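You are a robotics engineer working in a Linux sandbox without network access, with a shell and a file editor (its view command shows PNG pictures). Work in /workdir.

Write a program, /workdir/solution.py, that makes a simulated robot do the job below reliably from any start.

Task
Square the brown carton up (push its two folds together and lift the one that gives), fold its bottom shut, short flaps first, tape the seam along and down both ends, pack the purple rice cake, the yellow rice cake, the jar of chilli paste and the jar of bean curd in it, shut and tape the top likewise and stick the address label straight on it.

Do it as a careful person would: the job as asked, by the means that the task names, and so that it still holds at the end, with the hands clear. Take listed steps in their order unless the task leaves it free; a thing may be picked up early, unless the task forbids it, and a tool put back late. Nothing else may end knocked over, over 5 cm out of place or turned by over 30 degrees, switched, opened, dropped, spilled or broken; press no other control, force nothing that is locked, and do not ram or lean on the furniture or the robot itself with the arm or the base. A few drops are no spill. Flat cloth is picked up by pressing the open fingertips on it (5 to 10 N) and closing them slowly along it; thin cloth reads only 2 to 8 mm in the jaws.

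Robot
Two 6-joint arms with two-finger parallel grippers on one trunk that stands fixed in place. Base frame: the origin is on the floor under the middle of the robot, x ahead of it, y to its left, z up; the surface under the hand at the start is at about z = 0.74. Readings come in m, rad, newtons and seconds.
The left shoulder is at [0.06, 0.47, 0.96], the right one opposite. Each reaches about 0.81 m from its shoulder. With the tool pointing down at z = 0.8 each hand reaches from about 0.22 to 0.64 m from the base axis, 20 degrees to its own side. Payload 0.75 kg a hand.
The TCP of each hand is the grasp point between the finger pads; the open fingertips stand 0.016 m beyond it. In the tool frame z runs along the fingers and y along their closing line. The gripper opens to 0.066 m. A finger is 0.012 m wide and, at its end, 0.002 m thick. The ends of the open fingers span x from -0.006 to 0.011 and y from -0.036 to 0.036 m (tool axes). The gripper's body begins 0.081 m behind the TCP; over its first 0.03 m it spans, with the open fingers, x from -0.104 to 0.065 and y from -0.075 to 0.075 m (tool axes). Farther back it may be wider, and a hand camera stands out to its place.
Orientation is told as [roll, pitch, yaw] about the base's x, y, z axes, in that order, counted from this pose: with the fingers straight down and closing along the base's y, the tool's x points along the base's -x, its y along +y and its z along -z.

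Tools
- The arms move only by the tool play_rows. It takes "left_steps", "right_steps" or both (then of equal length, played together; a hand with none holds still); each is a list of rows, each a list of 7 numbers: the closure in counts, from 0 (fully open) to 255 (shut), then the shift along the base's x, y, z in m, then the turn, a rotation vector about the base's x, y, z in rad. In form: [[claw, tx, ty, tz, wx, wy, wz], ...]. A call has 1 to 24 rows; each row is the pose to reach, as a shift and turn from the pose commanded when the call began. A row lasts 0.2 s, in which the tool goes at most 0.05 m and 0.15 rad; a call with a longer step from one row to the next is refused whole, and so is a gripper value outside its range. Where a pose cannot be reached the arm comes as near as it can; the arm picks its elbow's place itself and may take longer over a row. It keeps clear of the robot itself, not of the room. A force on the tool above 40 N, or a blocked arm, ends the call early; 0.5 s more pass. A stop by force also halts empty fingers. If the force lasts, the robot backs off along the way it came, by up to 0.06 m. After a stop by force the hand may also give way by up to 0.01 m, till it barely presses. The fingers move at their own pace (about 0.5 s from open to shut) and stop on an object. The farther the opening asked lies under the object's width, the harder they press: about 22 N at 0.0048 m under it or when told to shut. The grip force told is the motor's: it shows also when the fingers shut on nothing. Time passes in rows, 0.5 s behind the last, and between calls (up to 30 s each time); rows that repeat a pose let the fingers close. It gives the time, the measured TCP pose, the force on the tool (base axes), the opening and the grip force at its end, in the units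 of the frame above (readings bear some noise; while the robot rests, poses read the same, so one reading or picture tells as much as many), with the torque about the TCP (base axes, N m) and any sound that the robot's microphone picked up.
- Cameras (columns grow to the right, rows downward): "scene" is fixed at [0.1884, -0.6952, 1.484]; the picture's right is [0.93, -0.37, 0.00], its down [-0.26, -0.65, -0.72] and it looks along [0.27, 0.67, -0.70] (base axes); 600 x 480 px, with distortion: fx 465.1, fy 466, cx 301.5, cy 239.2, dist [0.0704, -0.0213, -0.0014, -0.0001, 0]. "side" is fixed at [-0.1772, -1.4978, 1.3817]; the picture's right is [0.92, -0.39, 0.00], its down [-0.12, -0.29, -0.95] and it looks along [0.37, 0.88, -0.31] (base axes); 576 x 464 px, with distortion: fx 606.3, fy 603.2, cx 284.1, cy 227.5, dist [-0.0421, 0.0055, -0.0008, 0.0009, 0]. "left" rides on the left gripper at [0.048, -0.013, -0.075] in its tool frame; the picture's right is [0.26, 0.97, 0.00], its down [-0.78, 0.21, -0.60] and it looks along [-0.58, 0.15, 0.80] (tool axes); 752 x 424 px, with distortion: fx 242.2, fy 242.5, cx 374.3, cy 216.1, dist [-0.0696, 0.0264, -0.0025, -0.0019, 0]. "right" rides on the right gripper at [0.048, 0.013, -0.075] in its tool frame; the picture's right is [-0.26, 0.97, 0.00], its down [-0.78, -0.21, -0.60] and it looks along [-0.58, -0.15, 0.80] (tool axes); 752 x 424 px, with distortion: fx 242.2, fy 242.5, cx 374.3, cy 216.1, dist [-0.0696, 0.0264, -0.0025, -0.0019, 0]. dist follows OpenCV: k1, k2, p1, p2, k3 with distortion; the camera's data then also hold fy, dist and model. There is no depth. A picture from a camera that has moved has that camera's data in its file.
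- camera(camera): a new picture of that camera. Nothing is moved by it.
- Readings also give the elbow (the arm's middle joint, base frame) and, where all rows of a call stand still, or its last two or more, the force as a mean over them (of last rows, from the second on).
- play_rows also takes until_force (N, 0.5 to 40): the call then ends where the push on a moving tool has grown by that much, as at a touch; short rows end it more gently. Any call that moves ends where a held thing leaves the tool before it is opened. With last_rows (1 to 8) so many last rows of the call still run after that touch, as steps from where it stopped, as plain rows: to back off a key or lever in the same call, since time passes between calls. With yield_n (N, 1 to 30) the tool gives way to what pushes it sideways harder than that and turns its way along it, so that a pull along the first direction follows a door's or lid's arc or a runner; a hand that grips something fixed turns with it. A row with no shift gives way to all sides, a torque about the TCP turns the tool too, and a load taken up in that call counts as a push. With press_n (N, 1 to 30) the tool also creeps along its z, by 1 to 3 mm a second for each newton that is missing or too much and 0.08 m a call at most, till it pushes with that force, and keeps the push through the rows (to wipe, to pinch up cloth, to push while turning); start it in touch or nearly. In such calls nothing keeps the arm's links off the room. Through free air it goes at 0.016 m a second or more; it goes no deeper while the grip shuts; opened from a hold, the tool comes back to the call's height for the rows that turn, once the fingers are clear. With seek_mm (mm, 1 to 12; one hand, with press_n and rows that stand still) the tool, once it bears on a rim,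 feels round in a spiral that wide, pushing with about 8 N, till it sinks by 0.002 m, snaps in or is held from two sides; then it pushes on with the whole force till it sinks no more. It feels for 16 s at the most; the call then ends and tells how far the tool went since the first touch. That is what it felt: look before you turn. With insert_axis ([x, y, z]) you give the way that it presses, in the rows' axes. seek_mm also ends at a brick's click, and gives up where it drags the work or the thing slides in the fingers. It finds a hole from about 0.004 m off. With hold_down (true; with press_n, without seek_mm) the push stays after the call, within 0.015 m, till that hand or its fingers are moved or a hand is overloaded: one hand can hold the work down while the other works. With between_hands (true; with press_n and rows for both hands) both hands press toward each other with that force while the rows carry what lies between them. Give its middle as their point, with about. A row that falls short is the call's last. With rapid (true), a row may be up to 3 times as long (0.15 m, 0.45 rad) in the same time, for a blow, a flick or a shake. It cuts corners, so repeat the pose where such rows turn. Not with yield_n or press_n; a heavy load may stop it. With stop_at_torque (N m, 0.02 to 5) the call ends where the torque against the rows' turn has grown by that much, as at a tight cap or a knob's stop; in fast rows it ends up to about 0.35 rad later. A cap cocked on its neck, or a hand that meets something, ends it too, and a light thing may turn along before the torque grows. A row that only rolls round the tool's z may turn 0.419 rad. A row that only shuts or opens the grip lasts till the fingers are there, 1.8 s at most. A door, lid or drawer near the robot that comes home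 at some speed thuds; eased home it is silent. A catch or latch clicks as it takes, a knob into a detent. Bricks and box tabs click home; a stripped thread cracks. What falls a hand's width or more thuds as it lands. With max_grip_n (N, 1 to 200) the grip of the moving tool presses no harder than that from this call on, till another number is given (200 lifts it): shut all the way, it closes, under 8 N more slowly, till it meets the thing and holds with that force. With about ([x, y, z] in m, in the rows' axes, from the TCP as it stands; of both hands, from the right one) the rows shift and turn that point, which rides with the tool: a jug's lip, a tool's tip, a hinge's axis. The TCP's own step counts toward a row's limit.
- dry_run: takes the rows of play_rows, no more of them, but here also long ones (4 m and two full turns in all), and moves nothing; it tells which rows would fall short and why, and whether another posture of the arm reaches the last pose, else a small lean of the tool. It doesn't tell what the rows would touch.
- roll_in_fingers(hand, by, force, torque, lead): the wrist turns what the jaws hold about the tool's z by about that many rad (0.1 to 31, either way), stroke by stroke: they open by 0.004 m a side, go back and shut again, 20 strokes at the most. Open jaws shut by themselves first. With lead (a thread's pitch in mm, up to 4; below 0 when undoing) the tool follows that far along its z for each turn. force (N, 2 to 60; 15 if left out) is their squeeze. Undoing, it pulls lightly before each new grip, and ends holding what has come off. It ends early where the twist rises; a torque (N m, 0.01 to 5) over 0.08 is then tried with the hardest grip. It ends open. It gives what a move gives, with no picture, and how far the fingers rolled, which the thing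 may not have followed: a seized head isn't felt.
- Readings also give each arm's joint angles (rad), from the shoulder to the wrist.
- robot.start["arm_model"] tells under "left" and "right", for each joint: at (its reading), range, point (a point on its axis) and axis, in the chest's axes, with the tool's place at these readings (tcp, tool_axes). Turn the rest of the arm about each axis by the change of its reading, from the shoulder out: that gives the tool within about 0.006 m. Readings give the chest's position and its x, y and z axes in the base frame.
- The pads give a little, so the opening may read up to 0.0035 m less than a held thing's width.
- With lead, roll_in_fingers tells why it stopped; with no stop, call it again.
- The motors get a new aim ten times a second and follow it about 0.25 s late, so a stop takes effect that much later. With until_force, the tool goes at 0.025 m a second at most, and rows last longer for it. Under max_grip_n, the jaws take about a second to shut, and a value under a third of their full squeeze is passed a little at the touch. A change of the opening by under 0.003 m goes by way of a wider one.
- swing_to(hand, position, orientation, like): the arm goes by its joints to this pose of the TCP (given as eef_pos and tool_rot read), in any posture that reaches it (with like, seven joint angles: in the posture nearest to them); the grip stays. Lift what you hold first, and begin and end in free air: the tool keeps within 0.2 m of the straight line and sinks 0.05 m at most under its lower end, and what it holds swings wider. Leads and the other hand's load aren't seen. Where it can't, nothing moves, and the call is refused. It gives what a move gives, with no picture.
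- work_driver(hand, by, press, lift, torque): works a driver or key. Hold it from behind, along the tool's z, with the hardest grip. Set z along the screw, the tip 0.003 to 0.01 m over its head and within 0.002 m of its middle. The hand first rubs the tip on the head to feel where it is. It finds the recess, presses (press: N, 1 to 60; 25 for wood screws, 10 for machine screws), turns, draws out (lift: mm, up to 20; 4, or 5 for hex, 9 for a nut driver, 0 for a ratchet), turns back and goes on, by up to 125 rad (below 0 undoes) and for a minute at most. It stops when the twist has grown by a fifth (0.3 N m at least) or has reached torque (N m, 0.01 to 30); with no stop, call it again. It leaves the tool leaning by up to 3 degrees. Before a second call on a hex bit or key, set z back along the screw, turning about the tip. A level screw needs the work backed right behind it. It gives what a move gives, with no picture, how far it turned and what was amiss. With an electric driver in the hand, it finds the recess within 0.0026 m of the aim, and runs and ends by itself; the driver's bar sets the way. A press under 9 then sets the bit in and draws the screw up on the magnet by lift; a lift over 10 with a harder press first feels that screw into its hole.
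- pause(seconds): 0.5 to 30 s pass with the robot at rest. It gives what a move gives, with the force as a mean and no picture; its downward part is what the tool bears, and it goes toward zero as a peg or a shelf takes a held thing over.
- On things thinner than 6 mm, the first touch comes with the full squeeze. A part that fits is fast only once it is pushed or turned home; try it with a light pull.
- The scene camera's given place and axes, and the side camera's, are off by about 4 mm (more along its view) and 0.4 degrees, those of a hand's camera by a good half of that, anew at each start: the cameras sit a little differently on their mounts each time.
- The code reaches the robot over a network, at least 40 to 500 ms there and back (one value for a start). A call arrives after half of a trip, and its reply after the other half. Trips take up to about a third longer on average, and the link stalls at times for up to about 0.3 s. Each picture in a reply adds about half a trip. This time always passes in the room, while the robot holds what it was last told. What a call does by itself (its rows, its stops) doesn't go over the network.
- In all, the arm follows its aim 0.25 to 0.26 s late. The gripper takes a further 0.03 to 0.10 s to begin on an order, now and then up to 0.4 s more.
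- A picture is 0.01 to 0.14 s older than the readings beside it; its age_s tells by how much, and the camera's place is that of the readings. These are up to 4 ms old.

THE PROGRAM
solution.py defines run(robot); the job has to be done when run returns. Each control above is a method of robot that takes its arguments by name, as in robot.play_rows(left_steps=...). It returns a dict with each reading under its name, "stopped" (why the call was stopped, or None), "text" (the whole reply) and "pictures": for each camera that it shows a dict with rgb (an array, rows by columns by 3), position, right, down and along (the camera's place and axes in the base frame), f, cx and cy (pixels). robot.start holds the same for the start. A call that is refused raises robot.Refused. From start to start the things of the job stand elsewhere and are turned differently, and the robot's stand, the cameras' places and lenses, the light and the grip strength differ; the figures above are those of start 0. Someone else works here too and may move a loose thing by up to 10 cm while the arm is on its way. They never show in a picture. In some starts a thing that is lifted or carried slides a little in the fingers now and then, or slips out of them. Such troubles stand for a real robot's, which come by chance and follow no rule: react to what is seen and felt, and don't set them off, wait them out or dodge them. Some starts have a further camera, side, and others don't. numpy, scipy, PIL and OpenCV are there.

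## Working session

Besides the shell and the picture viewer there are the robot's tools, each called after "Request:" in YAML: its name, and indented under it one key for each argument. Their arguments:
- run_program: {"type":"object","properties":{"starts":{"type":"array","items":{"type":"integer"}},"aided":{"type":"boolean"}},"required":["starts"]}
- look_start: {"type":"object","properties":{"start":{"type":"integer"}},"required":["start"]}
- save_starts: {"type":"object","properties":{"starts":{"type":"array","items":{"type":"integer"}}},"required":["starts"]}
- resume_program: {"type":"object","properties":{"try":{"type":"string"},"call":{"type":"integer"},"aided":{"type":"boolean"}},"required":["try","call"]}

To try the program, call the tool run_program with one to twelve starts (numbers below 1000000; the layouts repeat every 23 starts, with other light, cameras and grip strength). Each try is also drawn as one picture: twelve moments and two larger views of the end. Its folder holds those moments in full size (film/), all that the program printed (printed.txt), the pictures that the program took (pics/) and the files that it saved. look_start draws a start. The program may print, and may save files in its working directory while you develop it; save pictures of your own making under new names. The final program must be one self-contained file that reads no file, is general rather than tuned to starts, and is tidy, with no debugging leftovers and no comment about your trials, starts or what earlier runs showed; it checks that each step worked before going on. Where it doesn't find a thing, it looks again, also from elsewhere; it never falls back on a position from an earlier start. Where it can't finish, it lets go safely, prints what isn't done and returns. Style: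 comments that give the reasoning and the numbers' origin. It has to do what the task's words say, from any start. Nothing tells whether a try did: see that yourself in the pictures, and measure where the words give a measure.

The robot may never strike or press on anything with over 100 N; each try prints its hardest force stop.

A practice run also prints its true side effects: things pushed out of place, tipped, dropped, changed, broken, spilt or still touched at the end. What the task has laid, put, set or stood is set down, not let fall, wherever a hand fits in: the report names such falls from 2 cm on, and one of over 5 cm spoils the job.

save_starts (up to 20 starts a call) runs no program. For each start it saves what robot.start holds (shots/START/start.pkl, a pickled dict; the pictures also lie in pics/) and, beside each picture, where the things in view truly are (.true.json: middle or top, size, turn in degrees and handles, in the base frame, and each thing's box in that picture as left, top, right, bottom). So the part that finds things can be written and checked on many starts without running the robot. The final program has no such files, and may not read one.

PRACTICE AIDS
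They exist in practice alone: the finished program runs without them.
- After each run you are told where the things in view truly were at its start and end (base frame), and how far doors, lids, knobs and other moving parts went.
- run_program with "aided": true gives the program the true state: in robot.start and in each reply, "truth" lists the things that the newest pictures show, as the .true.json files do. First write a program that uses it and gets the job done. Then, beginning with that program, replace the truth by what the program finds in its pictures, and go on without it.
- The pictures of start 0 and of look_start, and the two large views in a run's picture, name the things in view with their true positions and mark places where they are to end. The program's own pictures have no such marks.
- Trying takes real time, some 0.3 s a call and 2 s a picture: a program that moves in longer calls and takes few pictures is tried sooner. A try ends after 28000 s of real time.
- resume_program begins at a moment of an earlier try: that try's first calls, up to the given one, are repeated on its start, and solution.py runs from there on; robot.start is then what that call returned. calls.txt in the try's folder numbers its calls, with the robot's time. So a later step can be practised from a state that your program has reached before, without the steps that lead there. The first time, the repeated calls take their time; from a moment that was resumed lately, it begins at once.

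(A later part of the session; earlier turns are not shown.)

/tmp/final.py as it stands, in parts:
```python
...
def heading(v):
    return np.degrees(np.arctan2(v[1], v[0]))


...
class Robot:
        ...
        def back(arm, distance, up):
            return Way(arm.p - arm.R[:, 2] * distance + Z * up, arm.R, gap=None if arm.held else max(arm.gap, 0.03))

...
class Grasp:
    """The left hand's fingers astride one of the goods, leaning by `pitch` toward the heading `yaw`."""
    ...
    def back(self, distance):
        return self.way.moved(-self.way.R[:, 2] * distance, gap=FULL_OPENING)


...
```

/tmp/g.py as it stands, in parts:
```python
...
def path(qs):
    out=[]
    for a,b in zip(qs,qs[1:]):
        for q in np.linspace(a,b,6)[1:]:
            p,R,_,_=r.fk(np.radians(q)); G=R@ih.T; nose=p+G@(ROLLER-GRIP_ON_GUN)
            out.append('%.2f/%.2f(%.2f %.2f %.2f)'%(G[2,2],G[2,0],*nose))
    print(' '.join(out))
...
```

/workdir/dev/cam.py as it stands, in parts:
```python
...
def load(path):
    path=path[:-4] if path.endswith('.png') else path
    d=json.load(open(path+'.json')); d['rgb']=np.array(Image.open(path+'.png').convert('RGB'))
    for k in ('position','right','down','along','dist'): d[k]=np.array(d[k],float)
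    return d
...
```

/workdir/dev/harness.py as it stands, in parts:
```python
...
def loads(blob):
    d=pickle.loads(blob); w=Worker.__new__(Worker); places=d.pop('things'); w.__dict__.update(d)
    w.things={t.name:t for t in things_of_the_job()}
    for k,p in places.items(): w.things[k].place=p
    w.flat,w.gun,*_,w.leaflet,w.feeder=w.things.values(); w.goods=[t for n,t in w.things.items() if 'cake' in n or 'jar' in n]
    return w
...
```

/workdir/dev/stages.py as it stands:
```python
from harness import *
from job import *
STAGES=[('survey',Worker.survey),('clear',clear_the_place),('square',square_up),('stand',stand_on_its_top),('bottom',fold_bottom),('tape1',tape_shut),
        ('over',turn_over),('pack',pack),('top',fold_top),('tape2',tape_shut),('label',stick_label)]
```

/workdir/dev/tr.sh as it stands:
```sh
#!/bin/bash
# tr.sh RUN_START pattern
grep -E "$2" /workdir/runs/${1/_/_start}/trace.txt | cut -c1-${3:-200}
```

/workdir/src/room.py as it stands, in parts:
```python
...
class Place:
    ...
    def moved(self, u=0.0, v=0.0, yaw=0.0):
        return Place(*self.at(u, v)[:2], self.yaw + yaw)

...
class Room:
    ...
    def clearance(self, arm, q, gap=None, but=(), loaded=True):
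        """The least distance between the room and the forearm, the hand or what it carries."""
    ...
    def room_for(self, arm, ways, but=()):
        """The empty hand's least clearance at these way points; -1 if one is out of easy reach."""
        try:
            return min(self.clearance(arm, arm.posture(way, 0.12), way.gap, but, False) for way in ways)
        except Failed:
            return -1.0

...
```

View /workdir/pics/t.png

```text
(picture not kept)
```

```bash
cd /workdir; for r in 073_0 073_12 073_3 073_7 073_9 073_16 073_2; do echo == $r; dev/tr.sh $r 'lay_far|lay_top|align m' 130 | head -19; done
```

```text
== 073_0
 256 align moved 0,0,5 left over -4,0,-2
 259 #145 lay_far_wall:139 r p520.2,-169.5,887.7 e2,-5,1 F-6,-2,-6 w22
 260 #146 lay_far_wall:139 r p516.5,-162.8,887.0 e-1,2,0 F-6,-2,-6 w22
 260 #147 lay_far_wall:140 l p323.1,-27.6,939.2 e-3,-2,-1 F-2,3,15 w64
 262 #148 lay_far_wall:141 r p502.0,-149.7,883.2 e2,2,-4 F13,-3,-4 w24
 266    true lay_far_wall:142 ('65,1,24', array([3., 2.]))
 266 #150 lay_far_wall:142 r p464.5,-113.6,959.3 e-36,38,0 F1,1,-5 w22
 267 #151 lay_far_wall:143 r p500.0,-146.9,972.5 e0,5,-5 F6,3,-1 w22 | l p323.1,-27.4,939.1 e-3,-2,-1 F-1,0,15 w65
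 268 #152 lay_top:147 r p465.8,-122.4,967.0 e-3,6,-5 F4,3,-2 w22
 270 #153 lay_top:148 r p468.1,-124.0,957.6 e-1,5,7 F1,0,12 w22
 271 #154 lay_top:148 r p467.6,-124.2,957.3 e-1,5,0 F-1,-1,7 w22
 274    true lay_top:149 ('56,-7,13', array([-2.,  2.]))
 274 #156 lay_top:149 r p444.4,-108.6,958.1 e0,2,1 F3,0,8 w22
 276 #157 lay_top:150 l p416.9,94.4,987.2 e0,-1,-3 F2,-3,0 w66
 280    true lay_top:151 ('-78,-5,13', array([-2.,  2.]))
 280 #159 lay_top:151 r p332.7,-24.9,959.8 e1,4,2 F1,-2,10 w22
 285 #160 lay_top:152 l p468.7,-1.3,990.9 e-2,-1,1 F-5,4,-2 w66
 286 #161 lay_top:153 l p437.9,-42.4,959.9 e-3,-2,0 F0,0,1 w66
 288 #162 lay_top:154 l p435.6,-41.3,936.5 e-5,-1,-3 F-3,5,15 w66
== 073_12
 293 align moved 0,-18,4 left over 0,0,-1
 295 align moved 0,0,0 left over -1,3,-1
 297 #177 lay_far_wall:139 r p511.0,-174.3,889.2 e0,-2,2 F-6,-1,-6 w22
 298 #178 lay_far_wall:139 r p510.1,-169.0,888.3 e0,3,1 F-6,-2,-6 w22
 299 #179 lay_far_wall:139 r p509.7,-171.6,886.8 e-1,0,0 F4,1,-3 w22
 300 #180 lay_far_wall:140 l p320.5,-28.8,941.6 e-2,1,2 F-3,4,18 w66
 301 #181 lay_far_wall:141 r p491.2,-157.0,882.3 e-2,2,-5 F13,-2,-4 w24
 305    true lay_far_wall:142 ('65,-1,24', array([1., 5.]))
 305 #183 lay_far_wall:142 r p456.3,-121.7,960.0 e-35,36,1 F-1,0,-6 w22
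 306 #184 lay_far_wall:143 r p489.2,-156.5,970.8 e-2,1,-6 F5,3,-1 w22 | l p320.6,-28.6,941.6 e-2,2,2 F0,1,16 w66
 307 #185 lay_top:147 r p460.1,-130.8,969.8 e-2,5,-2 F5,4,-1 w22
 309 #186 lay_top:148 r p461.4,-133.9,954.5 e-1,2,4 F2,2,10 w22
 310 #187 lay_top:148 r p461.1,-134.6,954.7 e-1,1,0 F-2,-2,2 w22
 312    true lay_top:149 ('61,-9,14', array([-2.,  5.]))
 312 #189 lay_top:149 r p436.9,-117.9,954.4 e-1,0,0 F3,2,6 w22
 315 #190 lay_top:150 l p410.9,88.5,986.7 e-2,-1,-3 F2,-3,0 w66
 318    true lay_top:151 ('-80,-5,14', array([-4.,  5.]))
 318 #192 lay_top:151 r p325.4,-30.8,953.9 e-1,2,-1 F0,-3,6 w22
 324 #193 lay_top:152 l p465.9,-6.7,994.9 e0,0,5 F-6,5,-2 w66
== 073_3
 289 align moved 0,-1,8 left over 0,3,-2
 292 #159 lay_far_wall:139 r p499.8,-171.6,887.1 e1,-3,0 F-4,-1,-6 w22
 293 #160 lay_far_wall:139 r p498.6,-166.8,887.7 e0,2,1 F-5,-2,-5 w22
 294 #161 lay_far_wall:140 l p306.9,-32.4,941.9 e-3,-2,2 F-4,2,16 w65
 296 #162 lay_far_wall:141 r p480.1,-153.2,884.0 e-1,3,-3 F11,-3,-4 w23
 300    true lay_far_wall:142 ('69,14,26', array([-0., -2.]))
 300 #164 lay_far_wall:142 r p445.3,-119.5,958.3 e-34,35,-1 F2,2,-5 w22
 301 #165 lay_far_wall:143 r p479.5,-153.7,971.5 e0,1,-5 F4,3,-2 w22 | l p307.3,-32.3,941.9 e-3,-2,2 F-1,1,19 w66
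 302 #166 lay_top:147 r p446.7,-128.7,967.1 e-3,4,-5 F4,3,-3 w22
 303 #167 lay_top:148 r p448.7,-130.5,956.5 e-1,3,6 F1,1,12 w22
 304 #168 lay_top:148 r p449.1,-130.7,956.9 e0,2,0 F-1,-1,4 w22
 307    true lay_top:149 ('53,-3,13', array([-1., -0.]))
 307 #170 lay_top:149 r p422.9,-112.4,958.0 e-2,3,1 F3,1,8 w22
 310 #171 lay_top:150 l p395.2,91.3,988.6 e-1,0,-1 F3,-2,1 w65
 314    true lay_top:151 ('-82,-2,13', array([0., 1.]))
 314 #173 lay_top:151 r p314.0,-28.4,962.4 e2,5,5 F2,-2,10 w22
 319 #174 lay_top:152 l p449.2,-3.6,989.5 e-1,0,0 F-4,3,-2 w65
 320 #175 lay_top:153 l p417.7,-46.7,960.6 e-3,-2,1 F0,0,1 w65
 322 #176 lay_top:154 l p416.1,-45.5,939.7 e-5,-1,0 F-1,2,18 w66
== 073_7
 328 align moved 0,-6,1 left over -2,-1,7
 330 #186 lay_far_wall:139 r p516.5,-159.5,886.6 e1,-1,0 F-6,-2,-6 w22
 331 #187 lay_far_wall:140 l p323.3,-23.2,941.4 e-1,-2,1 F-4,2,15 w65
 334 #188 lay_far_wall:141 r p497.7,-144.2,881.7 e0,1,-5 F13,-3,-4 w24
 337    true lay_far_wall:142 ('70,6,31', array([1., 1.]))
 337 #190 lay_far_wall:142 r p463.8,-110.5,959.6 e-33,34,1 F0,-1,-5 w22
 339 #191 lay_far_wall:143 r p495.6,-144.5,973.7 e-2,0,-3 F6,4,0 w22 | l p323.7,-23.2,941.7 e0,-2,2 F0,0,16 w65
 340 #192 lay_top:147 r p464.1,-121.6,969.6 e-2,1,-2 F4,4,-1 w22
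 342 #193 lay_top:148 r p464.1,-125.4,946.1 e-2,-3,-5 F2,2,6 w22
 342 #194 lay_top:148 r p464.2,-125.0,945.7 e-2,-3,0 F2,0,8 w22
 345    true lay_top:149 ('53,-1,14', array([-2.,  1.]))
 345 #196 lay_top:149 r p440.4,-102.0,945.9 e-1,3,0 F3,2,7 w22
 348 #197 lay_top:150 l p413.9,101.7,989.7 e1,1,0 F2,-3,0 w66
 352    true lay_top:151 ('-94,3,13', array([-2.,  1.]))
 352 #199 lay_top:151 r p327.4,-19.9,946.7 e-1,3,1 F0,-3,6 w22
 357 #200 lay_top:152 l p466.9,6.4,989.9 e0,0,0 F-5,3,0 w66
 358 #201 lay_top:153 l p433.9,-38.5,962.2 e-4,-5,2 F0,0,2 w66
 360 #202 lay_top:154 l p432.9,-36.9,943.5 e-5,-3,3 F1,1,18 w66
 361 #203 lay_top:154 l p432.8,-37.0,943.5 e-5,-3,0 F-1,1,13 w66
== 073_9
 387 align moved 0,-4,0 left over 8,-3,1
 390 #195 lay_far_wall:139 r p516.1,-153.7,887.8 e2,-4,1 F-7,-2,-6 w21
 391 #196 lay_far_wall:139 r p511.9,-149.8,886.9 e-2,0,0 F-5,-1,-6 w21
 392 #197 lay_far_wall:140 l p305.3,-29.3,941.3 e-4,0,1 F-4,2,14 w65
 395 #198 lay_far_wall:141 r p490.5,-134.5,881.3 e-5,4,-6 F14,-3,-3 w23
 396 #199 lay_far_wall:141 r p489.7,-135.2,881.4 e0,0,-6 F14,-2,-3 w23
 399    true lay_far_wall:142 ('71,8,23', array([2., 1.]))
 399 #201 lay_far_wall:142 r p451.5,-101.0,959.4 e-38,34,0 F-2,-1,-6 w22
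 401 #202 lay_far_wall:143 r p489.3,-132.9,968.9 e0,2,-8 F6,3,0 w22 | l p305.1,-29.2,941.0 e-4,0,1 F-1,0,15 w66
 402 #203 lay_top:147 r p460.7,-114.1,966.0 e-1,4,-6 F4,4,-1 w22
 404 #204 lay_top:148 r p462.7,-118.9,949.6 e1,0,-1 F0,0,7 w22
 407    true lay_top:149 ('66,-4,13', array([-0.,  2.]))
 407 #206 lay_top:149 r p437.5,-102.3,949.3 e1,1,0 F2,2,7 w22
 410 #207 lay_top:150 l p390.0,101.2,993.0 e0,1,3 F2,-2,1 w66
 414    true lay_top:151 ('-79,3,14', array([-1.,  1.]))
 414 #209 lay_top:151 r p316.5,-27.6,949.6 e0,3,0 F0,-3,6 w22
 420 #210 lay_top:152 l p450.4,10.9,998.5 e-2,1,9 F3,-3,1 w66
 422 #211 lay_top:153 l p423.7,-33.7,964.2 e-3,-1,4 F-4,4,0 w66
 423 #212 lay_top:154 l p421.4,-30.7,930.5 e-5,2,-9 F-1,2,11 w65
== 073_16
 246 align moved 0,-12,5 left over 4,-1,-4
 248 align moved 0,-1,1 left over 5,-1,-5
 250 #146 lay_far_wall:139 r p520.6,-166.3,887.6 e1,1,1 F-6,-1,-6 w22
 251 #147 lay_far_wall:140 l p325.5,-24.8,941.1 e-4,-2,1 F-4,4,17 w65
 253 #148 lay_far_wall:141 r p498.3,-151.5,881.6 e-4,2,-5 F12,-3,-3 w23
 254 #149 lay_far_wall:141 r p498.7,-151.2,881.8 e0,0,-5 F13,-3,-3 w23
 257    true lay_far_wall:142 ('73,5,20', array([2., 3.]))
 257 #151 lay_far_wall:142 r p466.1,-116.2,963.2 e-33,35,4 F3,1,-3 w22
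 259 #152 lay_far_wall:143 r p498.6,-150.5,970.8 e0,1,-6 F7,4,-1 w22 | l p325.4,-25.0,941.0 e-4,-2,1 F-3,2,18 w65
 260 #153 lay_top:147 r p468.7,-127.8,968.2 e-2,3,-4 F4,4,0 w22
 261 #154 lay_top:148 r p471.1,-131.6,955.9 e0,-1,5 F1,1,11 w22
 262 #155 lay_top:148 r p471.5,-131.2,956.0 e1,0,0 F-3,-2,6 w22
 265    true lay_top:149 ('69,-2,14', array([-4.,  3.]))
 265 #157 lay_top:149 r p449.5,-114.7,955.3 e3,-2,-1 F2,1,7 w22
 267 #158 lay_top:150 l p417.4,94.4,985.8 e1,-1,-4 F2,-3,-1 w66
 271    true lay_top:151 ('-76,-2,14', array([-4.,  3.]))
 271 #160 lay_top:151 r p332.8,-30.8,953.9 e-1,0,-2 F1,-3,5 w22
 276 #161 lay_top:152 l p470.8,-0.5,990.8 e-1,1,1 F-4,4,-2 w66
 277 #162 lay_top:153 l p438.5,-42.8,960.7 e-4,-1,1 F1,0,1 w66
== 073_2
 445 align moved 0,-6,-4 left over -3,20,0
 449 #251 lay_far_wall:139 r p520.5,-160.6,888.5 e3,-4,1 F-7,-2,-6 w22
 450 #252 lay_far_wall:139 r p517.1,-155.0,888.0 e0,2,1 F-7,-2,-6 w22
 451 #253 lay_far_wall:140 l p322.1,-28.5,948.5 e0,1,2 F-3,1,8 w66
 453 #254 lay_far_wall:141 r p501.2,-150.4,881.3 e3,-5,-6 F14,-4,-3 w23
 454 #255 lay_far_wall:141 r p500.9,-149.7,888.2 e-2,-2,1 F0,-7,-7 w23
 457    true lay_far_wall:142 ('72,43,24', array([ 8., -0.]))
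 457 #257 lay_far_wall:142 r p467.3,-111.5,956.4 e-35,36,-3 F3,1,-5 w22
 459 #258 lay_far_wall:143 r p503.5,-145.0,971.1 e2,3,-6 F6,4,0 w22 | l p322.0,-28.8,949.0 e0,1,3 F-1,0,9 w66
 460 #259 lay_top:147 r p464.2,-120.9,967.5 e-1,5,-5 F4,3,-1 w22
 462 #260 lay_top:148 r p466.8,-125.1,951.3 e2,1,0 F2,2,8 w22
 465    true lay_top:149 ('59,29,13', array([5., 0.]))
 465 #262 lay_top:149 r p439.8,-109.7,951.2 e0,1,0 F3,2,8 w22
 468 #263 lay_top:150 l p394.2,90.5,989.8 e0,1,0 F2,-4,1 w66
 472    true lay_top:151 ('-80,19,13', array([ 3., -1.]))
 472 #265 lay_top:151 r p317.7,-36.8,950.0 e-1,3,-1 F-1,-2,6 w22
 479 #267 lay_top:152 l p456.2,4.1,991.5 e1,2,2 F0,-1,2 w66
 480 #268 lay_top:153 l p426.2,-39.8,958.6 e-2,1,-1 F-3,4,0 w66
 482 #269 lay_top:154 l p425.1,-36.8,927.5 e-4,4,-12 F0,2,12 w66
```

```bash
cd /workdir; dev/tr.sh 073_5 'raise_|overbend|part_the' 170 | head -32; echo; dev/tr.sh 073_2 'raise_|overbend' 170 | head -36; echo;  dev/tr.sh 073_16 'raise_|overbend' 170 | head -20
```

```text
  80 #39 part_the_layers:53 l p446.8,89.5,839.3 e1,3,-1 F1,-1,1 w30 | r p449.7,-349.1,841.0 e2,1,1 F-3,0,0 w30
  84 #43 part_the_layers:58 l p442.5,88.0,748.3 e0,1,-2 F0,0,2 w30 | r p444.7,-348.9,748.7 e-2,1,-1 F1,0,1 w30
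  85 #44 part_the_layers:59 l p440.9,89.0,741.8 e-2,2,2 F-2,2,18 w30 | r p445.1,-349.6,744.5 e-1,0,5 F-7,-3,26 w31
  86 #45 part_the_layers:59 l p440.5,89.1,741.8 e-2,2,0 F0,1,11 w30 | r p444.0,-349.5,744.8 e-2,0,0 F2,0,8 w30
  87 #46 part_the_layers:61 l p443.7,86.1,741.9 e3,10,0 F-4,6,3 w30 | r p441.6,-337.7,745.0 e-2,-1,-3 F2,0,-2 w30
  88 #47 part_the_layers:62 r p441.5,-337.6,745.1 e-2,-1,-3 F2,0,-2 w30
  90 #48 part_the_layers:62 r p443.8,-335.5,748.4 e0,1,0 F0,1,-3 w30
  91 #49 part_the_layers:70 l p443.8,81.0,742.0 e3,5,0 F-4,12,6 w30 | r p443.0,-331.1,750.8 e-1,5,2 F-1,-6,-2 w30
  92 #50 part_the_layers:77 l p443.6,81.0,742.0 e3,0,0 F5,4,2 w29 | r p444.2,-329.8,769.1 e0,0,1 F-1,-9,-2 w30
  94 #51 part_the_layers:77 l p443.5,81.2,742.2 e3,0,0 F7,10,4 w29 | r p445.7,-326.1,784.9 e2,2,2 F0,-13,-1 w30
  95 #52 part_the_layers:77 l p443.4,81.6,742.1 e3,1,0 F6,14,3 w29 | r p446.6,-322.6,798.3 e3,4,5 F-1,-17,2 w30
  97 #53 part_the_layers:77 l p443.5,81.4,742.2 e3,0,0 F4,10,0 w29 | r p446.1,-316.9,813.3 e2,6,5 F0,-12,0 w30
  98 #54 raise_the_walls:115 l p443.0,93.9,743.2 e0,1,1 F-4,8,0 w30 | r p446.4,-313.0,823.8 e3,-2,2 F1,-5,-2 w30
 100 #55 raise_the_walls:115 l p447.4,73.2,740.5 e4,8,-1 F-4,9,-1 w30 | r p444.0,-330.3,838.2 e0,0,1 F3,-4,-1 w30
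 101 #56 raise_the_walls:115 l p452.2,48.9,740.8 e8,12,-1 F-4,12,1 w30 | r p443.9,-348.9,851.6 e0,-2,0 F2,-4,-1 w30
 103 #57 raise_the_walls:115 l p453.1,20.8,740.8 e9,12,-1 F-3,13,14 w30 | r p444.9,-358.0,869.9 e1,1,1 F-1,-4,-2 w30
 104 #58 raise_the_walls:115 l p450.1,5.8,741.5 e6,7,0 F3,3,2 w29 | r p442.3,-348.2,883.8 e-2,1,1 F-1,-4,-1 w30
 106 #59 raise_the_walls:115 l p447.8,-0.7,743.5 e4,1,2 F4,3,2 w29 | r p443.5,-324.1,897.9 e0,-1,0 F0,-2,-1 w30
 107 #60 raise_the_walls:115 l p447.8,-4.5,747.1 e4,-1,5 F0,4,2 w29 | r p442.5,-297.8,906.9 e-1,-2,0 F-3,-3,2 w30
 109 #61 raise_the_walls:115 l p448.4,-5.6,748.5 e4,-1,7 F4,2,4 w30 | r p443.1,-261.3,914.2 e0,-1,2 F-3,-3,5 w30
 110 #62 raise_the_walls:118 r p443.2,-251.0,914.7 e0,-1,3 F-3,-2,8 w30
 113 #63 raise_the_walls:120 l p440.5,188.7,908.9 e-2,3,-3 F2,-2,-1 w30
 117 #64 overbend:95 r p445.6,-146.0,868.0 e3,-4,-1 F-2,-3,0 w30
 118 #65 overbend:96 r p445.7,-145.1,864.3 e3,-3,-4 F-1,-2,1 w30
 119 #66 overbend:96 r p440.8,-147.3,855.2 e-2,-5,-9 F1,-1,1 w30
 120 #67 overbend:96 r p441.3,-147.3,847.8 e-1,-5,-7 F1,-1,1 w30
 122 #68 overbend:96 r p440.7,-147.0,840.6 e-2,-4,-7 F0,0,2 w30
 123 #69 overbend:96 r p440.7,-147.8,832.8 e-2,-5,-8 F0,0,1 w30
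 123 (overbend:96) a hand finds nothing to bear on
 135 #77 part_the_layers:53 l p442.1,84.5,839.8 e-1,-3,0 F-3,3,0 w30 | r p448.0,-350.0,838.5 e2,0,-1 F5,0,-1 w30
 139 #81 part_the_layers:53 l p443.3,84.1,839.8 e0,-3,0 F-2,3,1 w30 | r p447.1,-349.9,838.5 e1,0,-1 F4,0,-1 w30
 142 #85 part_the_layers:53 l p443.6,83.7,839.9 e1,-4,0 F-2,3,0 w30 | r p446.9,-350.0,838.6 e0,0,-1 F2,1,-2 w30

  93 #58 raise_the_walls:115 l p434.3,50.6,739.8 e-1,0,-1 F4,-1,8 w30 | r p440.2,-347.1,822.1 e0,-1,0 F0,-4,-1 w30
  95 #59 raise_the_walls:115 l p445.8,39.9,739.7 e11,20,-1 F-9,18,18 w29 | r p438.1,-360.7,837.6 e-2,6,0 F0,-2,-2 w30
  96 #60 raise_the_walls:115 l p451.5,9.3,739.6 e17,19,-1 F-5,14,14 w30 | r p437.9,-376.3,851.9 e-2,10,0 F1,0,-2 w30
  97 #61 raise_the_walls:115 l p434.4,-39.3,738.9 e0,1,-2 F1,4,14 w30 | r p437.5,-390.5,868.2 e-3,10,-1 F0,0,-1 w30
  98 #62 raise_the_walls:115 l p433.3,-50.8,738.5 e-1,0,-2 F2,3,9 w30 | r p437.2,-383.1,882.0 e-3,8,-2 F-1,-1,-2 w30
 100 #63 raise_the_walls:115 l p427.6,-56.8,737.7 e-7,-5,-3 F3,-1,5 w30 | r p437.2,-360.1,895.1 e-3,5,-3 F0,-1,-2 w30
 101 #64 raise_the_walls:115 l p424.5,-58.3,736.4 e-10,-5,-5 F3,-1,5 w30 | r p436.5,-332.2,904.9 e-4,5,-3 F0,0,-2 w30
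 103 #65 raise_the_walls:115 l p422.5,-58.7,735.6 e-12,-4,-5 F-1,0,6 w30 | r p436.9,-299.5,909.0 e-4,3,-3 F-4,-1,-1 w30
 104 #66 raise_the_walls:118 r p437.0,-293.6,906.0 e-4,1,-6 F-3,0,-1 w30
 106 #67 raise_the_walls:120 l p430.3,139.8,892.9 e-5,4,-18 F3,-3,-1 w30
 110 #68 overbend:95 r p440.4,-190.8,865.8 e-1,-4,-3 F-2,-1,0 w30
 111 #69 overbend:96 r p440.9,-190.4,862.6 e-1,-3,-6 F-2,-1,0 w30
 112 #70 overbend:96 r p438.4,-191.6,854.2 e-3,-4,-8 F1,0,1 w30
 113 #71 overbend:96 r p437.7,-192.1,846.0 e-4,-5,-8 F0,0,1 w30
 114 #72 overbend:96 r p437.1,-192.2,837.1 e-4,-4,-9 F0,0,2 w30
 114 (overbend:96) a hand finds nothing to bear on
 168 #112 raise_the_walls:115 l p442.2,36.3,739.9 e0,1,-1 F-4,9,1 w30 | r p453.4,-359.2,822.9 e1,-2,1 F1,-5,-1 w30
 169 #113 raise_the_walls:115 l p448.7,16.7,740.0 e6,7,-1 F-4,10,-1 w30 | r p451.7,-373.0,837.1 e-1,0,0 F0,-4,-2 w30
 171 #114 raise_the_walls:115 l p447.8,-12.8,739.6 e4,3,-1 F-1,6,0 w30 | r p453.4,-388.7,852.2 e0,-1,1 F0,-5,0 w30
 172 #115 raise_the_walls:115 l p446.1,-38.6,739.1 e2,3,-2 F-5,11,2 w30 | r p452.9,-397.2,869.6 e-1,0,1 F0,-4,0 w30
 174 #116 raise_the_walls:115 l p448.5,-45.7,738.5 e4,5,-2 F5,3,2 w30 | r p452.5,-387.7,883.4 e-1,-1,1 F-1,-3,1 w30
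 175 #117 raise_the_walls:115 l p446.7,-48.5,737.6 e2,3,-3 F3,3,1 w30 | r p452.1,-362.7,898.8 e0,-2,2 F0,-4,1 w30
 176 #118 raise_the_walls:115 l p445.2,-50.8,736.5 e1,2,-4 F3,1,-4 w30 | r p451.9,-334.7,909.6 e0,-2,3 F0,-3,2 w30
 178 #119 raise_the_walls:115 l p441.9,-54.8,738.6 e-3,-1,-2 F0,3,0 w30 | r p452.1,-299.2,915.8 e1,-1,4 F-2,-3,7 w30
 179 #120 raise_the_walls:118 r p451.9,-286.1,916.0 e1,1,4 F-3,-2,11 w30
 181 #121 raise_the_walls:120 l p438.8,135.0,908.4 e0,-1,-2 F4,-1,0 w30
 185 #122 overbend:95 r p446.7,-179.9,868.9 e-1,-1,1 F-3,-2,2 w30
 186 #123 overbend:96 r p447.2,-179.4,868.4 e0,0,0 F-2,-2,6 w30
 198 #125 overbend:99 r p447.7,-300.5,916.8 e-3,2,-1 F3,1,-1 w30
 200 #126 overbend:100 r p449.7,-312.3,949.2 e-1,0,1 F0,1,-2 w30

  67 #49 raise_the_walls:115 l p443.0,126.7,739.1 e0,1,-1 F-5,8,2 w30 | r p451.4,-269.4,823.3 e2,-3,1 F-1,-6,-1 w30
  68 #50 raise_the_walls:115 l p447.6,95.3,738.9 e4,7,-1 F-3,10,1 w30 | r p449.1,-297.0,838.4 e0,-2,1 F3,-5,0 w30
  70 #51 raise_the_walls:115 l p452.0,60.9,738.8 e8,10,-1 F-4,12,1 w30 | r p448.3,-325.0,851.0 e-1,-3,-1 F4,-3,0 w30
  71 #52 raise_the_walls:115 l p449.6,16.7,738.6 e6,4,-1 F-3,9,0 w30 | r p447.1,-343.7,869.2 e-3,0,0 F-1,-4,0 w30
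  72 #53 raise_the_walls:115 l p451.9,4.8,738.6 e8,6,-1 F2,2,2 w30 | r p448.2,-338.3,883.9 e-1,-1,1 F0,-3,-2 w30
  73 #54 raise_the_walls:115 l p450.1,1.3,738.0 e6,3,-2 F2,4,1 w30 | r p450.0,-313.0,900.5 e1,-1,3 F0,-3,1 w30
  75 #55 raise_the_walls:115 l p447.2,0.2,737.7 e3,4,-2 F1,4,-1 w30 | r p450.6,-286.1,911.1 e1,-2,4 F-2,-4,6 w30
  76 #56 raise_the_walls:115 l p445.4,-1.0,736.9 e1,3,-3 F0,3,0 w30 | r p450.1,-250.2,917.9 e1,-2,6 F-2,-4,7 w30
  77 #57 raise_the_walls:118 r p449.8,-235.1,918.1 e1,-2,6 F0,-1,12 w30
  79 #58 raise_the_walls:120 l p443.6,186.7,909.3 e1,1,-1 F3,-1,-2 w30
  83 #59 overbend:95 r p448.2,-124.1,871.9 e0,2,3 F-3,-1,2 w30
  84 #60 overbend:96 r p449.0,-123.9,870.7 e1,2,2 F-2,0,6 w30
  96 #62 overbend:99 r p447.3,-244.9,921.6 e-3,2,1 F2,2,2 w30
  96 #63 overbend:100 r p450.3,-257.3,950.9 e0,0,0 F0,2,-1 w30
```

```bash
cd /workdir; dev/tr.sh 073_11 'carton \[|fold_bottom|stand_on|drag_by' 190 | sed -n 5,38p; for s in 0 2 3 7 9 12 16; do dev/tr.sh 073_$s 'carton \[' 190 | sed -n '/tilt90/p' | head -2 | cut -c1-150; done
```

```text
 125 #74 stand_on_its_top:173 l p278.1,-0.1,963.1 e-1,0,-4 F1,-4,0 w50 | r p271.6,-241.4,966.6 e-1,-1,0 F0,2,0 w50
 127 #75 stand_on_its_top:174 l p330.2,-1.0,833.8 e0,1,-1 F1,-1,0 w50 | r p322.1,-243.9,834.1 e-1,-2,-1 F-1,0,1 w50
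 128 #76 stand_on_its_top:174 r p323.6,-242.4,834.3 e1,0,-1 F0,0,0 w50
 133 #77 stand_on_its_top:176 l p329.6,-0.9,832.1 e0,1,-3 F0,-1,2 w4 | r p321.8,-241.1,832.7 e-1,1,-2 F0,1,1 w6
 135 #78 stand_on_its_top:177 r p321.0,-238.5,833.1 e-2,3,-2 F1,3,0 w3
 139 #79 stand_on_its_top:179 l p389.6,41.9,1029.8 e0,2,0 F-3,5,-1 w4 | r p392.3,-203.9,1026.1 e2,-4,-4 F-4,-3,-2 w3
 141 #80 stand_on_its_top:181 r p392.7,-203.6,1026.4 e3,-4,-4 F-5,-3,-2 w3
 142 #81 stand_on_its_top:182 l p391.5,42.6,1006.2 e2,3,0 F3,-4,3 w4 | r p392.3,-203.7,1001.2 e2,-4,-5 F5,2,2 w3
 145 #82 stand_on_its_top:183 l p391.8,42.3,1006.4 e2,2,0 F0,-1,0 w30 | r p392.1,-204.2,999.4 e2,-4,-7 F5,3,1 w30
 146 #83 stand_on_its_top:184 l p374.4,38.1,1050.8 e-1,-2,-3 F1,0,-1 w30 | r p410.6,-202.0,1049.4 e2,-2,-3 F0,0,-1 w30
 149 carton [ 0.405 -0.083] [-89.  -2.  -4.  -2.  -2.] 390/0.93 true u-3 v-10 yaw0 tilt90 bbf=0 bw=91 fbf=0 lbf=0 ltf=0 lw=89 rbf=-0 rtf=0 rw=89
 156 #88 fold_bottom:89 l p402.2,83.1,1043.0 e-1,-2,-2 F3,-2,0 w10 | r p407.0,-250.0,1042.3 e0,1,-3 F-1,0,1 w9
 157 #89 fold_bottom:90 l p403.1,60.5,985.8 e-1,0,-2 F1,0,1 w10 | r p407.2,-228.0,984.8 e0,-1,-3 F0,0,1 w9
 162 #90 fold_bottom:91 l p403.8,11.6,873.1 e-1,1,-5 F4,-7,2 w10 | r p434.4,-172.4,924.6 e28,5,47 F4,3,32 w9
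 172 #92 fold_bottom:93 l p403.4,-13.1,960.4 e-1,1,-4 F3,-4,0 w10 | r p407.4,-152.3,962.7 e1,1,-2 F2,1,0 w9
 173 #93 fold_bottom:94 l p404.1,-13.3,1040.3 e-1,0,-4 F-2,2,-1 w10 | r p407.0,-152.3,1043.4 e1,0,-1 F0,1,-1 w9
 180 carton [ 0.404 -0.071] [-88.  90.  90.   0.  -2.] 322/0.86 true u2 v-11 yaw0 tilt90 bbf=1 bw=90 fbf=0 lbf=92 ltf=0 lw=90 rbf=63 rtf=0 rw=90
 183 #99 drag_by_flap:70 r p321.8,-103.6,1060.6 e1,0,0 F-3,-3,-1 w40
 185 #100 drag_by_flap:71 r p321.7,-104.0,1000.4 e1,0,-1 F1,0,2 w40
 186 #101 drag_by_flap:72 r p321.7,-103.4,999.9 e1,0,-1 F1,0,4 w3
 190 #102 drag_by_flap:73 r p365.4,-157.8,999.8 e1,0,-1 F-1,-3,-2 w3
 192 #103 drag_by_flap:74 r p366.0,-157.4,999.9 e2,1,-1 F-1,-2,0 w41
 193 #104 drag_by_flap:75 r p366.3,-158.0,1057.4 e2,0,-4 F-2,-1,-1 w41
 197 carton [ 0.391 -0.072] [-33.  90.  90.  -1.   0.] 381/0.88 true u-5 v-3 yaw2 tilt90 bbf=1 bw=92 fbf=-0 ftf=0 lbf=92 ltf=0 lw=88 rbf=63 rw=88
 219 #119 drag_by_flap:70 r p369.0,-161.5,1061.1 e1,0,0 F-3,-2,0 w40
 220 #120 drag_by_flap:71 r p369.1,-161.5,998.3 e0,-1,-3 F0,-1,-1 w40
 221 #121 drag_by_flap:71 r p368.7,-160.8,999.4 e0,0,-2 F-1,-2,0 w40
 222 #122 drag_by_flap:72 r p368.6,-159.5,1001.4 e0,1,0 F-1,-2,0 w2
 226 #123 drag_by_flap:73 r p303.4,-109.0,1002.3 e0,1,1 F-2,-2,0 w2
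 228 #124 drag_by_flap:74 r p303.9,-109.4,1001.1 e0,1,0 F-1,-3,-1 w40
 229 #125 drag_by_flap:75 r p303.9,-109.9,1057.0 e2,0,-4 F1,0,-1 w40
 234 carton [ 0.396 -0.086] [-89.  90.  90.  -0.  -1.] 376/0.92 true u-2 v-10 yaw0 tilt90 bbf=1 bw=91 fbf=0 lbf=91 ltf=0 lw=89 rbf=63 rtf=0 rw=89
 241 #130 fold_bottom:89 l p391.6,81.8,1043.2 e-1,0,-2 F3,-2,1 w10 | r p398.5,-252.1,1042.5 e0,2,-3 F0,1,0 w10
 242 #131 fold_bottom:90 l p391.5,57.8,985.9 e-2,1,-1 F1,0,1 w10 | r p398.1,-230.1,986.0 e0,-1,-1 F0,1,1 w10
 142 carton [ 0.402 -0.079] [-94.  -1.  -1.  -1.  -3.] 396/0.96 true u16 v-2 yaw1 tilt90 bbf=0 bw=86 fbf=0 lbf=-0 ltf=0 lw=94 rbf=1 rtf=0 rw=94
 171 carton [ 0.406 -0.077] [-94.  90.  90.  -1.  -2.] 448/0.97 true u5 v-3 yaw-0 tilt90 bbf=0 bw=90 fbf=0 lbf=93 ltf=0 lw=90 rbf=93 rtf=0 rw=90
 233 carton [ 0.419 -0.095] [-90.  -6. -14.  -2.  -4.] 312/0.83 true u3 v-1 yaw-1 tilt90 bbf=2 bw=89 fbf=1 lbf=-1 ltf=0 lw=91 rbf=1 rtf=-0 rw=91
 250 carton [ 0.409 -0.102] [-91. -13. -13.  -2.  -6.] 250/0.83 true u0 v-6 yaw-1 tilt90 bbf=2 bw=90 fbf=-0 lbf=-1 ltf=0 lw=90 rbf=1 rtf=-0 rw=90
 165 carton [ 0.406 -0.078] [-92.  -5.  -5.  -3.  -3.] 406/0.93 true u2 v-3 yaw1 tilt90 bbf=0 bw=90 fbf=0 lbf=1 ltf=0 lw=90 rbf=-1 rtf=-0 rw=90
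 194 carton [ 0.409 -0.08 ] [-92.  90.  90.  -0.  -3.] 379/0.92 true u0 v-4 yaw0 tilt90 bbf=0 bw=90 fbf=0 lbf=96 ltf=0 lw=90 rbf=91 rtf=-0 rw=90
 192 carton [ 0.418 -0.082] [-90.  -0.  -4.  -0.  -1.] 398/0.94 true u-10 v-1 yaw1 tilt90 bbf=0 bw=94 fbf=1 ftf=1 lbf=1 ltf=0 lw=86 rbf=-1 rtf=0 rw=86
 206 carton [ 0.4   -0.079] [-91.  -1.  -3.  -2.  -1.] 370/0.95 true u-9 v0 yaw-0 tilt90 bbf=0 bw=94 fbf=0 ftf=2 lbf=1 ltf=0 lw=86 rbf=-1 rw=86
 180 carton [ 0.447 -0.087] [-92.  -1.  -2.  -4.  -2.] 361/0.98 true u-3 v1 yaw-0 tilt90 bbf=0 bw=90 fbf=-0 ftf=1 lbf=1 lw=90 rbf=1 rtf=0 rw=90
 196 carton [ 0.404 -0.081] [-89.  -3.  -8.  -7.  -2.] 353/0.90 true u-5 v-2 yaw-0 tilt90 bbf=0 bw=91 fbf=-1 lbf=1 ltf=0 lw=89 rbf=1 rtf=0 rw=89
 174 carton [ 0.405 -0.081] [-90.  -3.  -0.  -2.  -3.] 349/0.95 true u3 v2 yaw-1 tilt90 bbf=0 bw=89 fbf=0 ftf=1 lbf=-1 ltf=-0 lw=91 rbf=2 rtf=0 rw=91
 205 carton [ 0.408 -0.077] [-90.  90.  90.  -0.  -4.] 396/0.93 true u2 v1 yaw-1 tilt90 bbf=0 bw=90 fbf=-0 lbf=92 ltf=-0 lw=90 rbf=93 rtf=0 rw=90
 126 carton [ 0.401 -0.077] [-91.  -9.  -9.  -2.  -2.] 304/0.85 true u2 v-5 yaw-1 tilt90 bbf=1 bw=90 fbf=0 lbf=-1 ltf=0 lw=90 rbf=1 rtf=0 rw=90
 156 carton [ 0.403 -0.073] [-92.  90.  90.  -3.   0.] 350/0.92 true u0 v-3 yaw-0 tilt90 bbf=1 bw=91 fbf=0 lbf=93 ltf=0 lw=89 rbf=93 rtf=0 rw=89
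```

```bash
cd /workdir; dev/tr.sh 073_14 'find' 120 | head -12; cat > /tmp/t.py <<'E'
import sys,pickle; sys.path[:0]=['/workdir/dev','/workdir/src']
from stages import *
import harness
w=loads(pickle.load(open('runs/073_start14/marks.pkl','rb'))['survey'][1])
th=w.goods[3]; print(th.place.values, w.leaflet.place.values, w.feeder.place.values)
out=heading(th.place.centre-w.left.shoulder)
for pitch in (0,15,30,45,60):
    row=[]
    for yaw in out+np.arange(-120,121,15):
        g=Grasp(th,th.place,yaw,pitch); ways=[g.back(d) for d in (0,0.03,0.07)]+[g.way.moved(Z*0.05)]
        c=w.room.room_for(w.left,ways,[th.name])
        if c>-1:
            who=min(w.room.faces,key=lambda n:w.room.room_for(w.left,ways,[k for k in w.room.faces if k!=n or k==th.name]) if n!=th.name else 9)
            row.append('%d:%d%s'%(yaw,c*1e3,who[:4]))
    print(pitch,row)
E
python3 /tmp/t.py; python3 dev/show.py 073_14 0 -c 2 -s 1
```

```text
   6 find flat carton [  0.37  -0.18 -99.76] err 5,4,-4 747/0.84
   6 find tape gun [ 0.51 -0.52 -0.48] err -9,-5,-1 512/0.92
   6 find purple rice cake [0.31 0.11 7.4 ] err 15,-2,-6 825/1.00
   6 find yellow rice cake [ 0.41  0.33 49.58] err 7,-6,-5 398/0.95
   6 find jar of chilli paste [ 0.35  0.21 -2.06] err 19,7,0 346/1.00
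   6 find jar of bean curd [ 0.63  0.04 -1.26] err 13,-7,0 197/0.98
   6 find leaflet [ 0.83 -0.25  0.  ]  
   6 find label feeder [ 0.56  0.17 21.33] err -1,-5,-5 434/0.81
  17 find purple rice cake [ 0.29  0.11 16.49] err -6,-3,3 133/0.99
[ 0.629  0.041 -1.256] [ 0.826 -0.248  0.   ] [ 0.559  0.168 21.327]
0 []
15 []
30 []
45 []
60 []
(960, 1504, 3)
```

View /workdir/runs/073_start14/pics/000_scene.png

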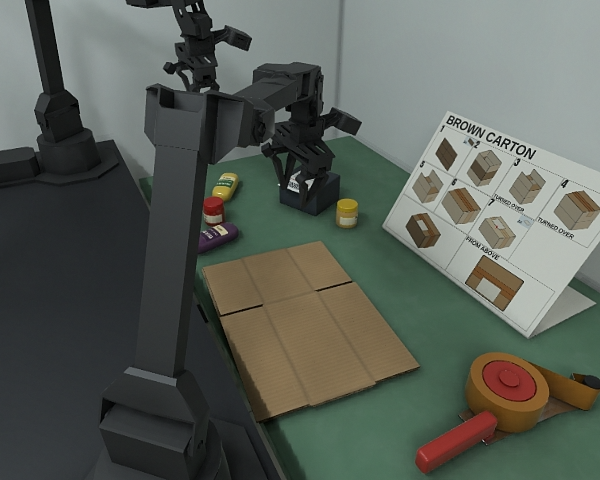

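```bash
cd /workdir; cat > /tmp/t.py <<'E'
import sys,pickle; sys.path[:0]=['/workdir/dev','/workdir/src']
from stages import *
import harness
w=loads(pickle.load(open('runs/073_start14/marks.pkl','rb'))['survey'][1])
th=w.goods[3]
out=heading(th.place.centre-w.left.shoulder)
for pitch in (35,40,45,50,55,60,70):
  for dy in (0,-15,15,-30,30):
    g=Grasp(th,th.place,out+dy,pitch); ways=[g.back(d) for d in (0,0.07)]
    r=[[q for q in w.left.ik(x.p,x.R) if q[4]>0] for x in ways]
    if r[0]: print(pitch,dy,[np.degrees(q[0]).round() for q in r if q],'%.3f'%w.room.clearance(w.left,r[0][0],0.066,[th.name]))
for s in range(23):
    P=pickle.load(open('dev/layout_%d.pkl'%s,'rb')); print(s,['%.3f'%np.linalg.norm(P[k][:2]-(0.06,0.47)) for k in P if 'jar' in k or 'cake' in k],end='; ')
E
python3 /tmp/t.py
```

```text
40 0 [array([37., 66., 42., -0., 32.,  0.]), array([37., 49., 65., -0., 26.,  0.])] -0.010
40 -15 [array([ 34.,  68.,  38.,  19.,  37., -30.]), array([ 32.,  51.,  62.,  25.,  31., -37.])] -0.020
40 15 [array([ 40.,  68.,  38., -19.,  37.,  30.]), array([ 42.,  51.,  62., -25.,  31.,  37.])] 0.005
45 0 [array([37., 64., 49., -0., 22.,  0.]), array([37., 47., 72., -0., 15.,  0.])] -0.012
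45 -15 [array([ 33.,  65.,  46.,  29.,  28., -39.]), array([ 32.,  49.,  69.,  38.,  23., -50.])] -0.022
45 15 [array([ 41.,  65.,  46., -29.,  28.,  39.]), array([ 42.,  49.,  69., -38.,  23.,  50.])] 0.004
50 0 [array([37., 62., 55., -0., 12.,  0.]), array([37., 46., 78.,  0.,  5.,  0.])] -0.013
50 -15 [array([ 33.,  64.,  52.,  43.,  21., -54.]), array([ 31.,  48.,  75.,  61.,  18., -73.])] -0.023
50 15 [array([ 41.,  64.,  52., -43.,  21.,  54.]), array([ 43.,  48.,  75., -61.,  18.,  73.])] 0.002
50 -30 [array([ 30.,  70.,  40.,  49.,  38., -69.]), array([ 26.,  53.,  64.,  59.,  36., -82.])] -0.027
50 30 [array([ 45.,  70.,  40., -49.,  38.,  69.]), array([ 48.,  53.,  64., -59.,  36.,  82.])] 0.004
55 0 [array([37., 62., 60., -0.,  4.,  0.])] -0.014
55 -15 [array([ 33.,  63.,  56.,  66.,  17., -77.]), array([  30.,   48.,   79.,   91.,   18., -103.])] -0.024
55 15 [array([ 41.,  63.,  56., -66.,  17.,  77.]), array([ 44.,  48.,  79., -91.,  18., 103.])] -0.003
55 -30 [array([ 29.,  69.,  45.,  62.,  35., -81.]), array([ 25.,  53.,  68.,  73.,  35., -96.])] -0.028
55 30 [array([ 45.,  69.,  45., -62.,  35.,  81.]), array([ 49.,  53.,  68., -73.,  35.,  96.])] -0.003
60 -15 [array([  32.,   63.,   59.,   94.,   17., -104.]), array([  30.,   49.,   82.,  115.,   21., -128.])] -0.024
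60 15 [array([ 42.,  63.,  59., -94.,  17., 104.]), array([  44.,   49.,   82., -115.,   21.,  128.])] -0.010
60 -30 [array([ 28.,  69.,  48.,  75.,  34., -94.]), array([  24.,   54.,   71.,   86.,   36., -110.])] -0.028
60 30 [array([ 46.,  69.,  48., -75.,  34.,  94.]), array([ 50.,  54.,  71., -86.,  36., 110.])] -0.009
70 -15 [array([  32.,   65.,   63.,  130.,   25., -140.]), array([  29.,   52.,   86.,  139.,   34., -152.])] -0.027
70 15 [array([  42.,   65.,   63., -130.,   25.,  140.]), array([  45.,   52.,   86., -139.,   34.,  152.])] -0.027
0 ['0.458', '0.395', '0.305', '0.585']; 1 ['0.396', '0.294', '0.503', '0.569']; 2 ['0.395', '0.285', '0.321', '0.559']; 3 ['0.432', '0.362', '0.544', '0.681']; 4 ['0.377', '0.282', '0.451', '0.282']; 5 ['0.455', '0.396', '0.560', '0.705']; 6 ['0.471', '0.516', '0.412', '0.673']; 7 ['0.403', '0.264', '0.556', '0.684']; 8 ['0.465', '0.335', '0.623', '0.700']; 9 ['0.409', '0.310', '0.515', '0.674']; 10 ['0.418', '0.259', '0.654', '0.535']; 11 ['0.369', '0.258', '0.479', '0.565']; 12 ['0.427', '0.337', '0.549', '0.695']; 13 ['0.343', '0.334', '0.452', '0.634']; 14 ['0.429', '0.373', '0.379', '0.698']; 15 ['0.407', '0.335', '0.441', '0.647']; 16 ['0.396', '0.297', '0.408', '0.639']; 17 ['0.407', '0.369', '0.301', '0.584']; 18 ['0.459', '0.410', '0.544', '0.686']; 19 ['0.403', '0.267', '0.422', '0.655']; 20 ['0.285', '0.405', '0.325', '0.552']; 21 ['0.416', '0.306', '0.436', '0.601']; 22 ['0.414', '0.323', '0.217', '0.597']; 
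```

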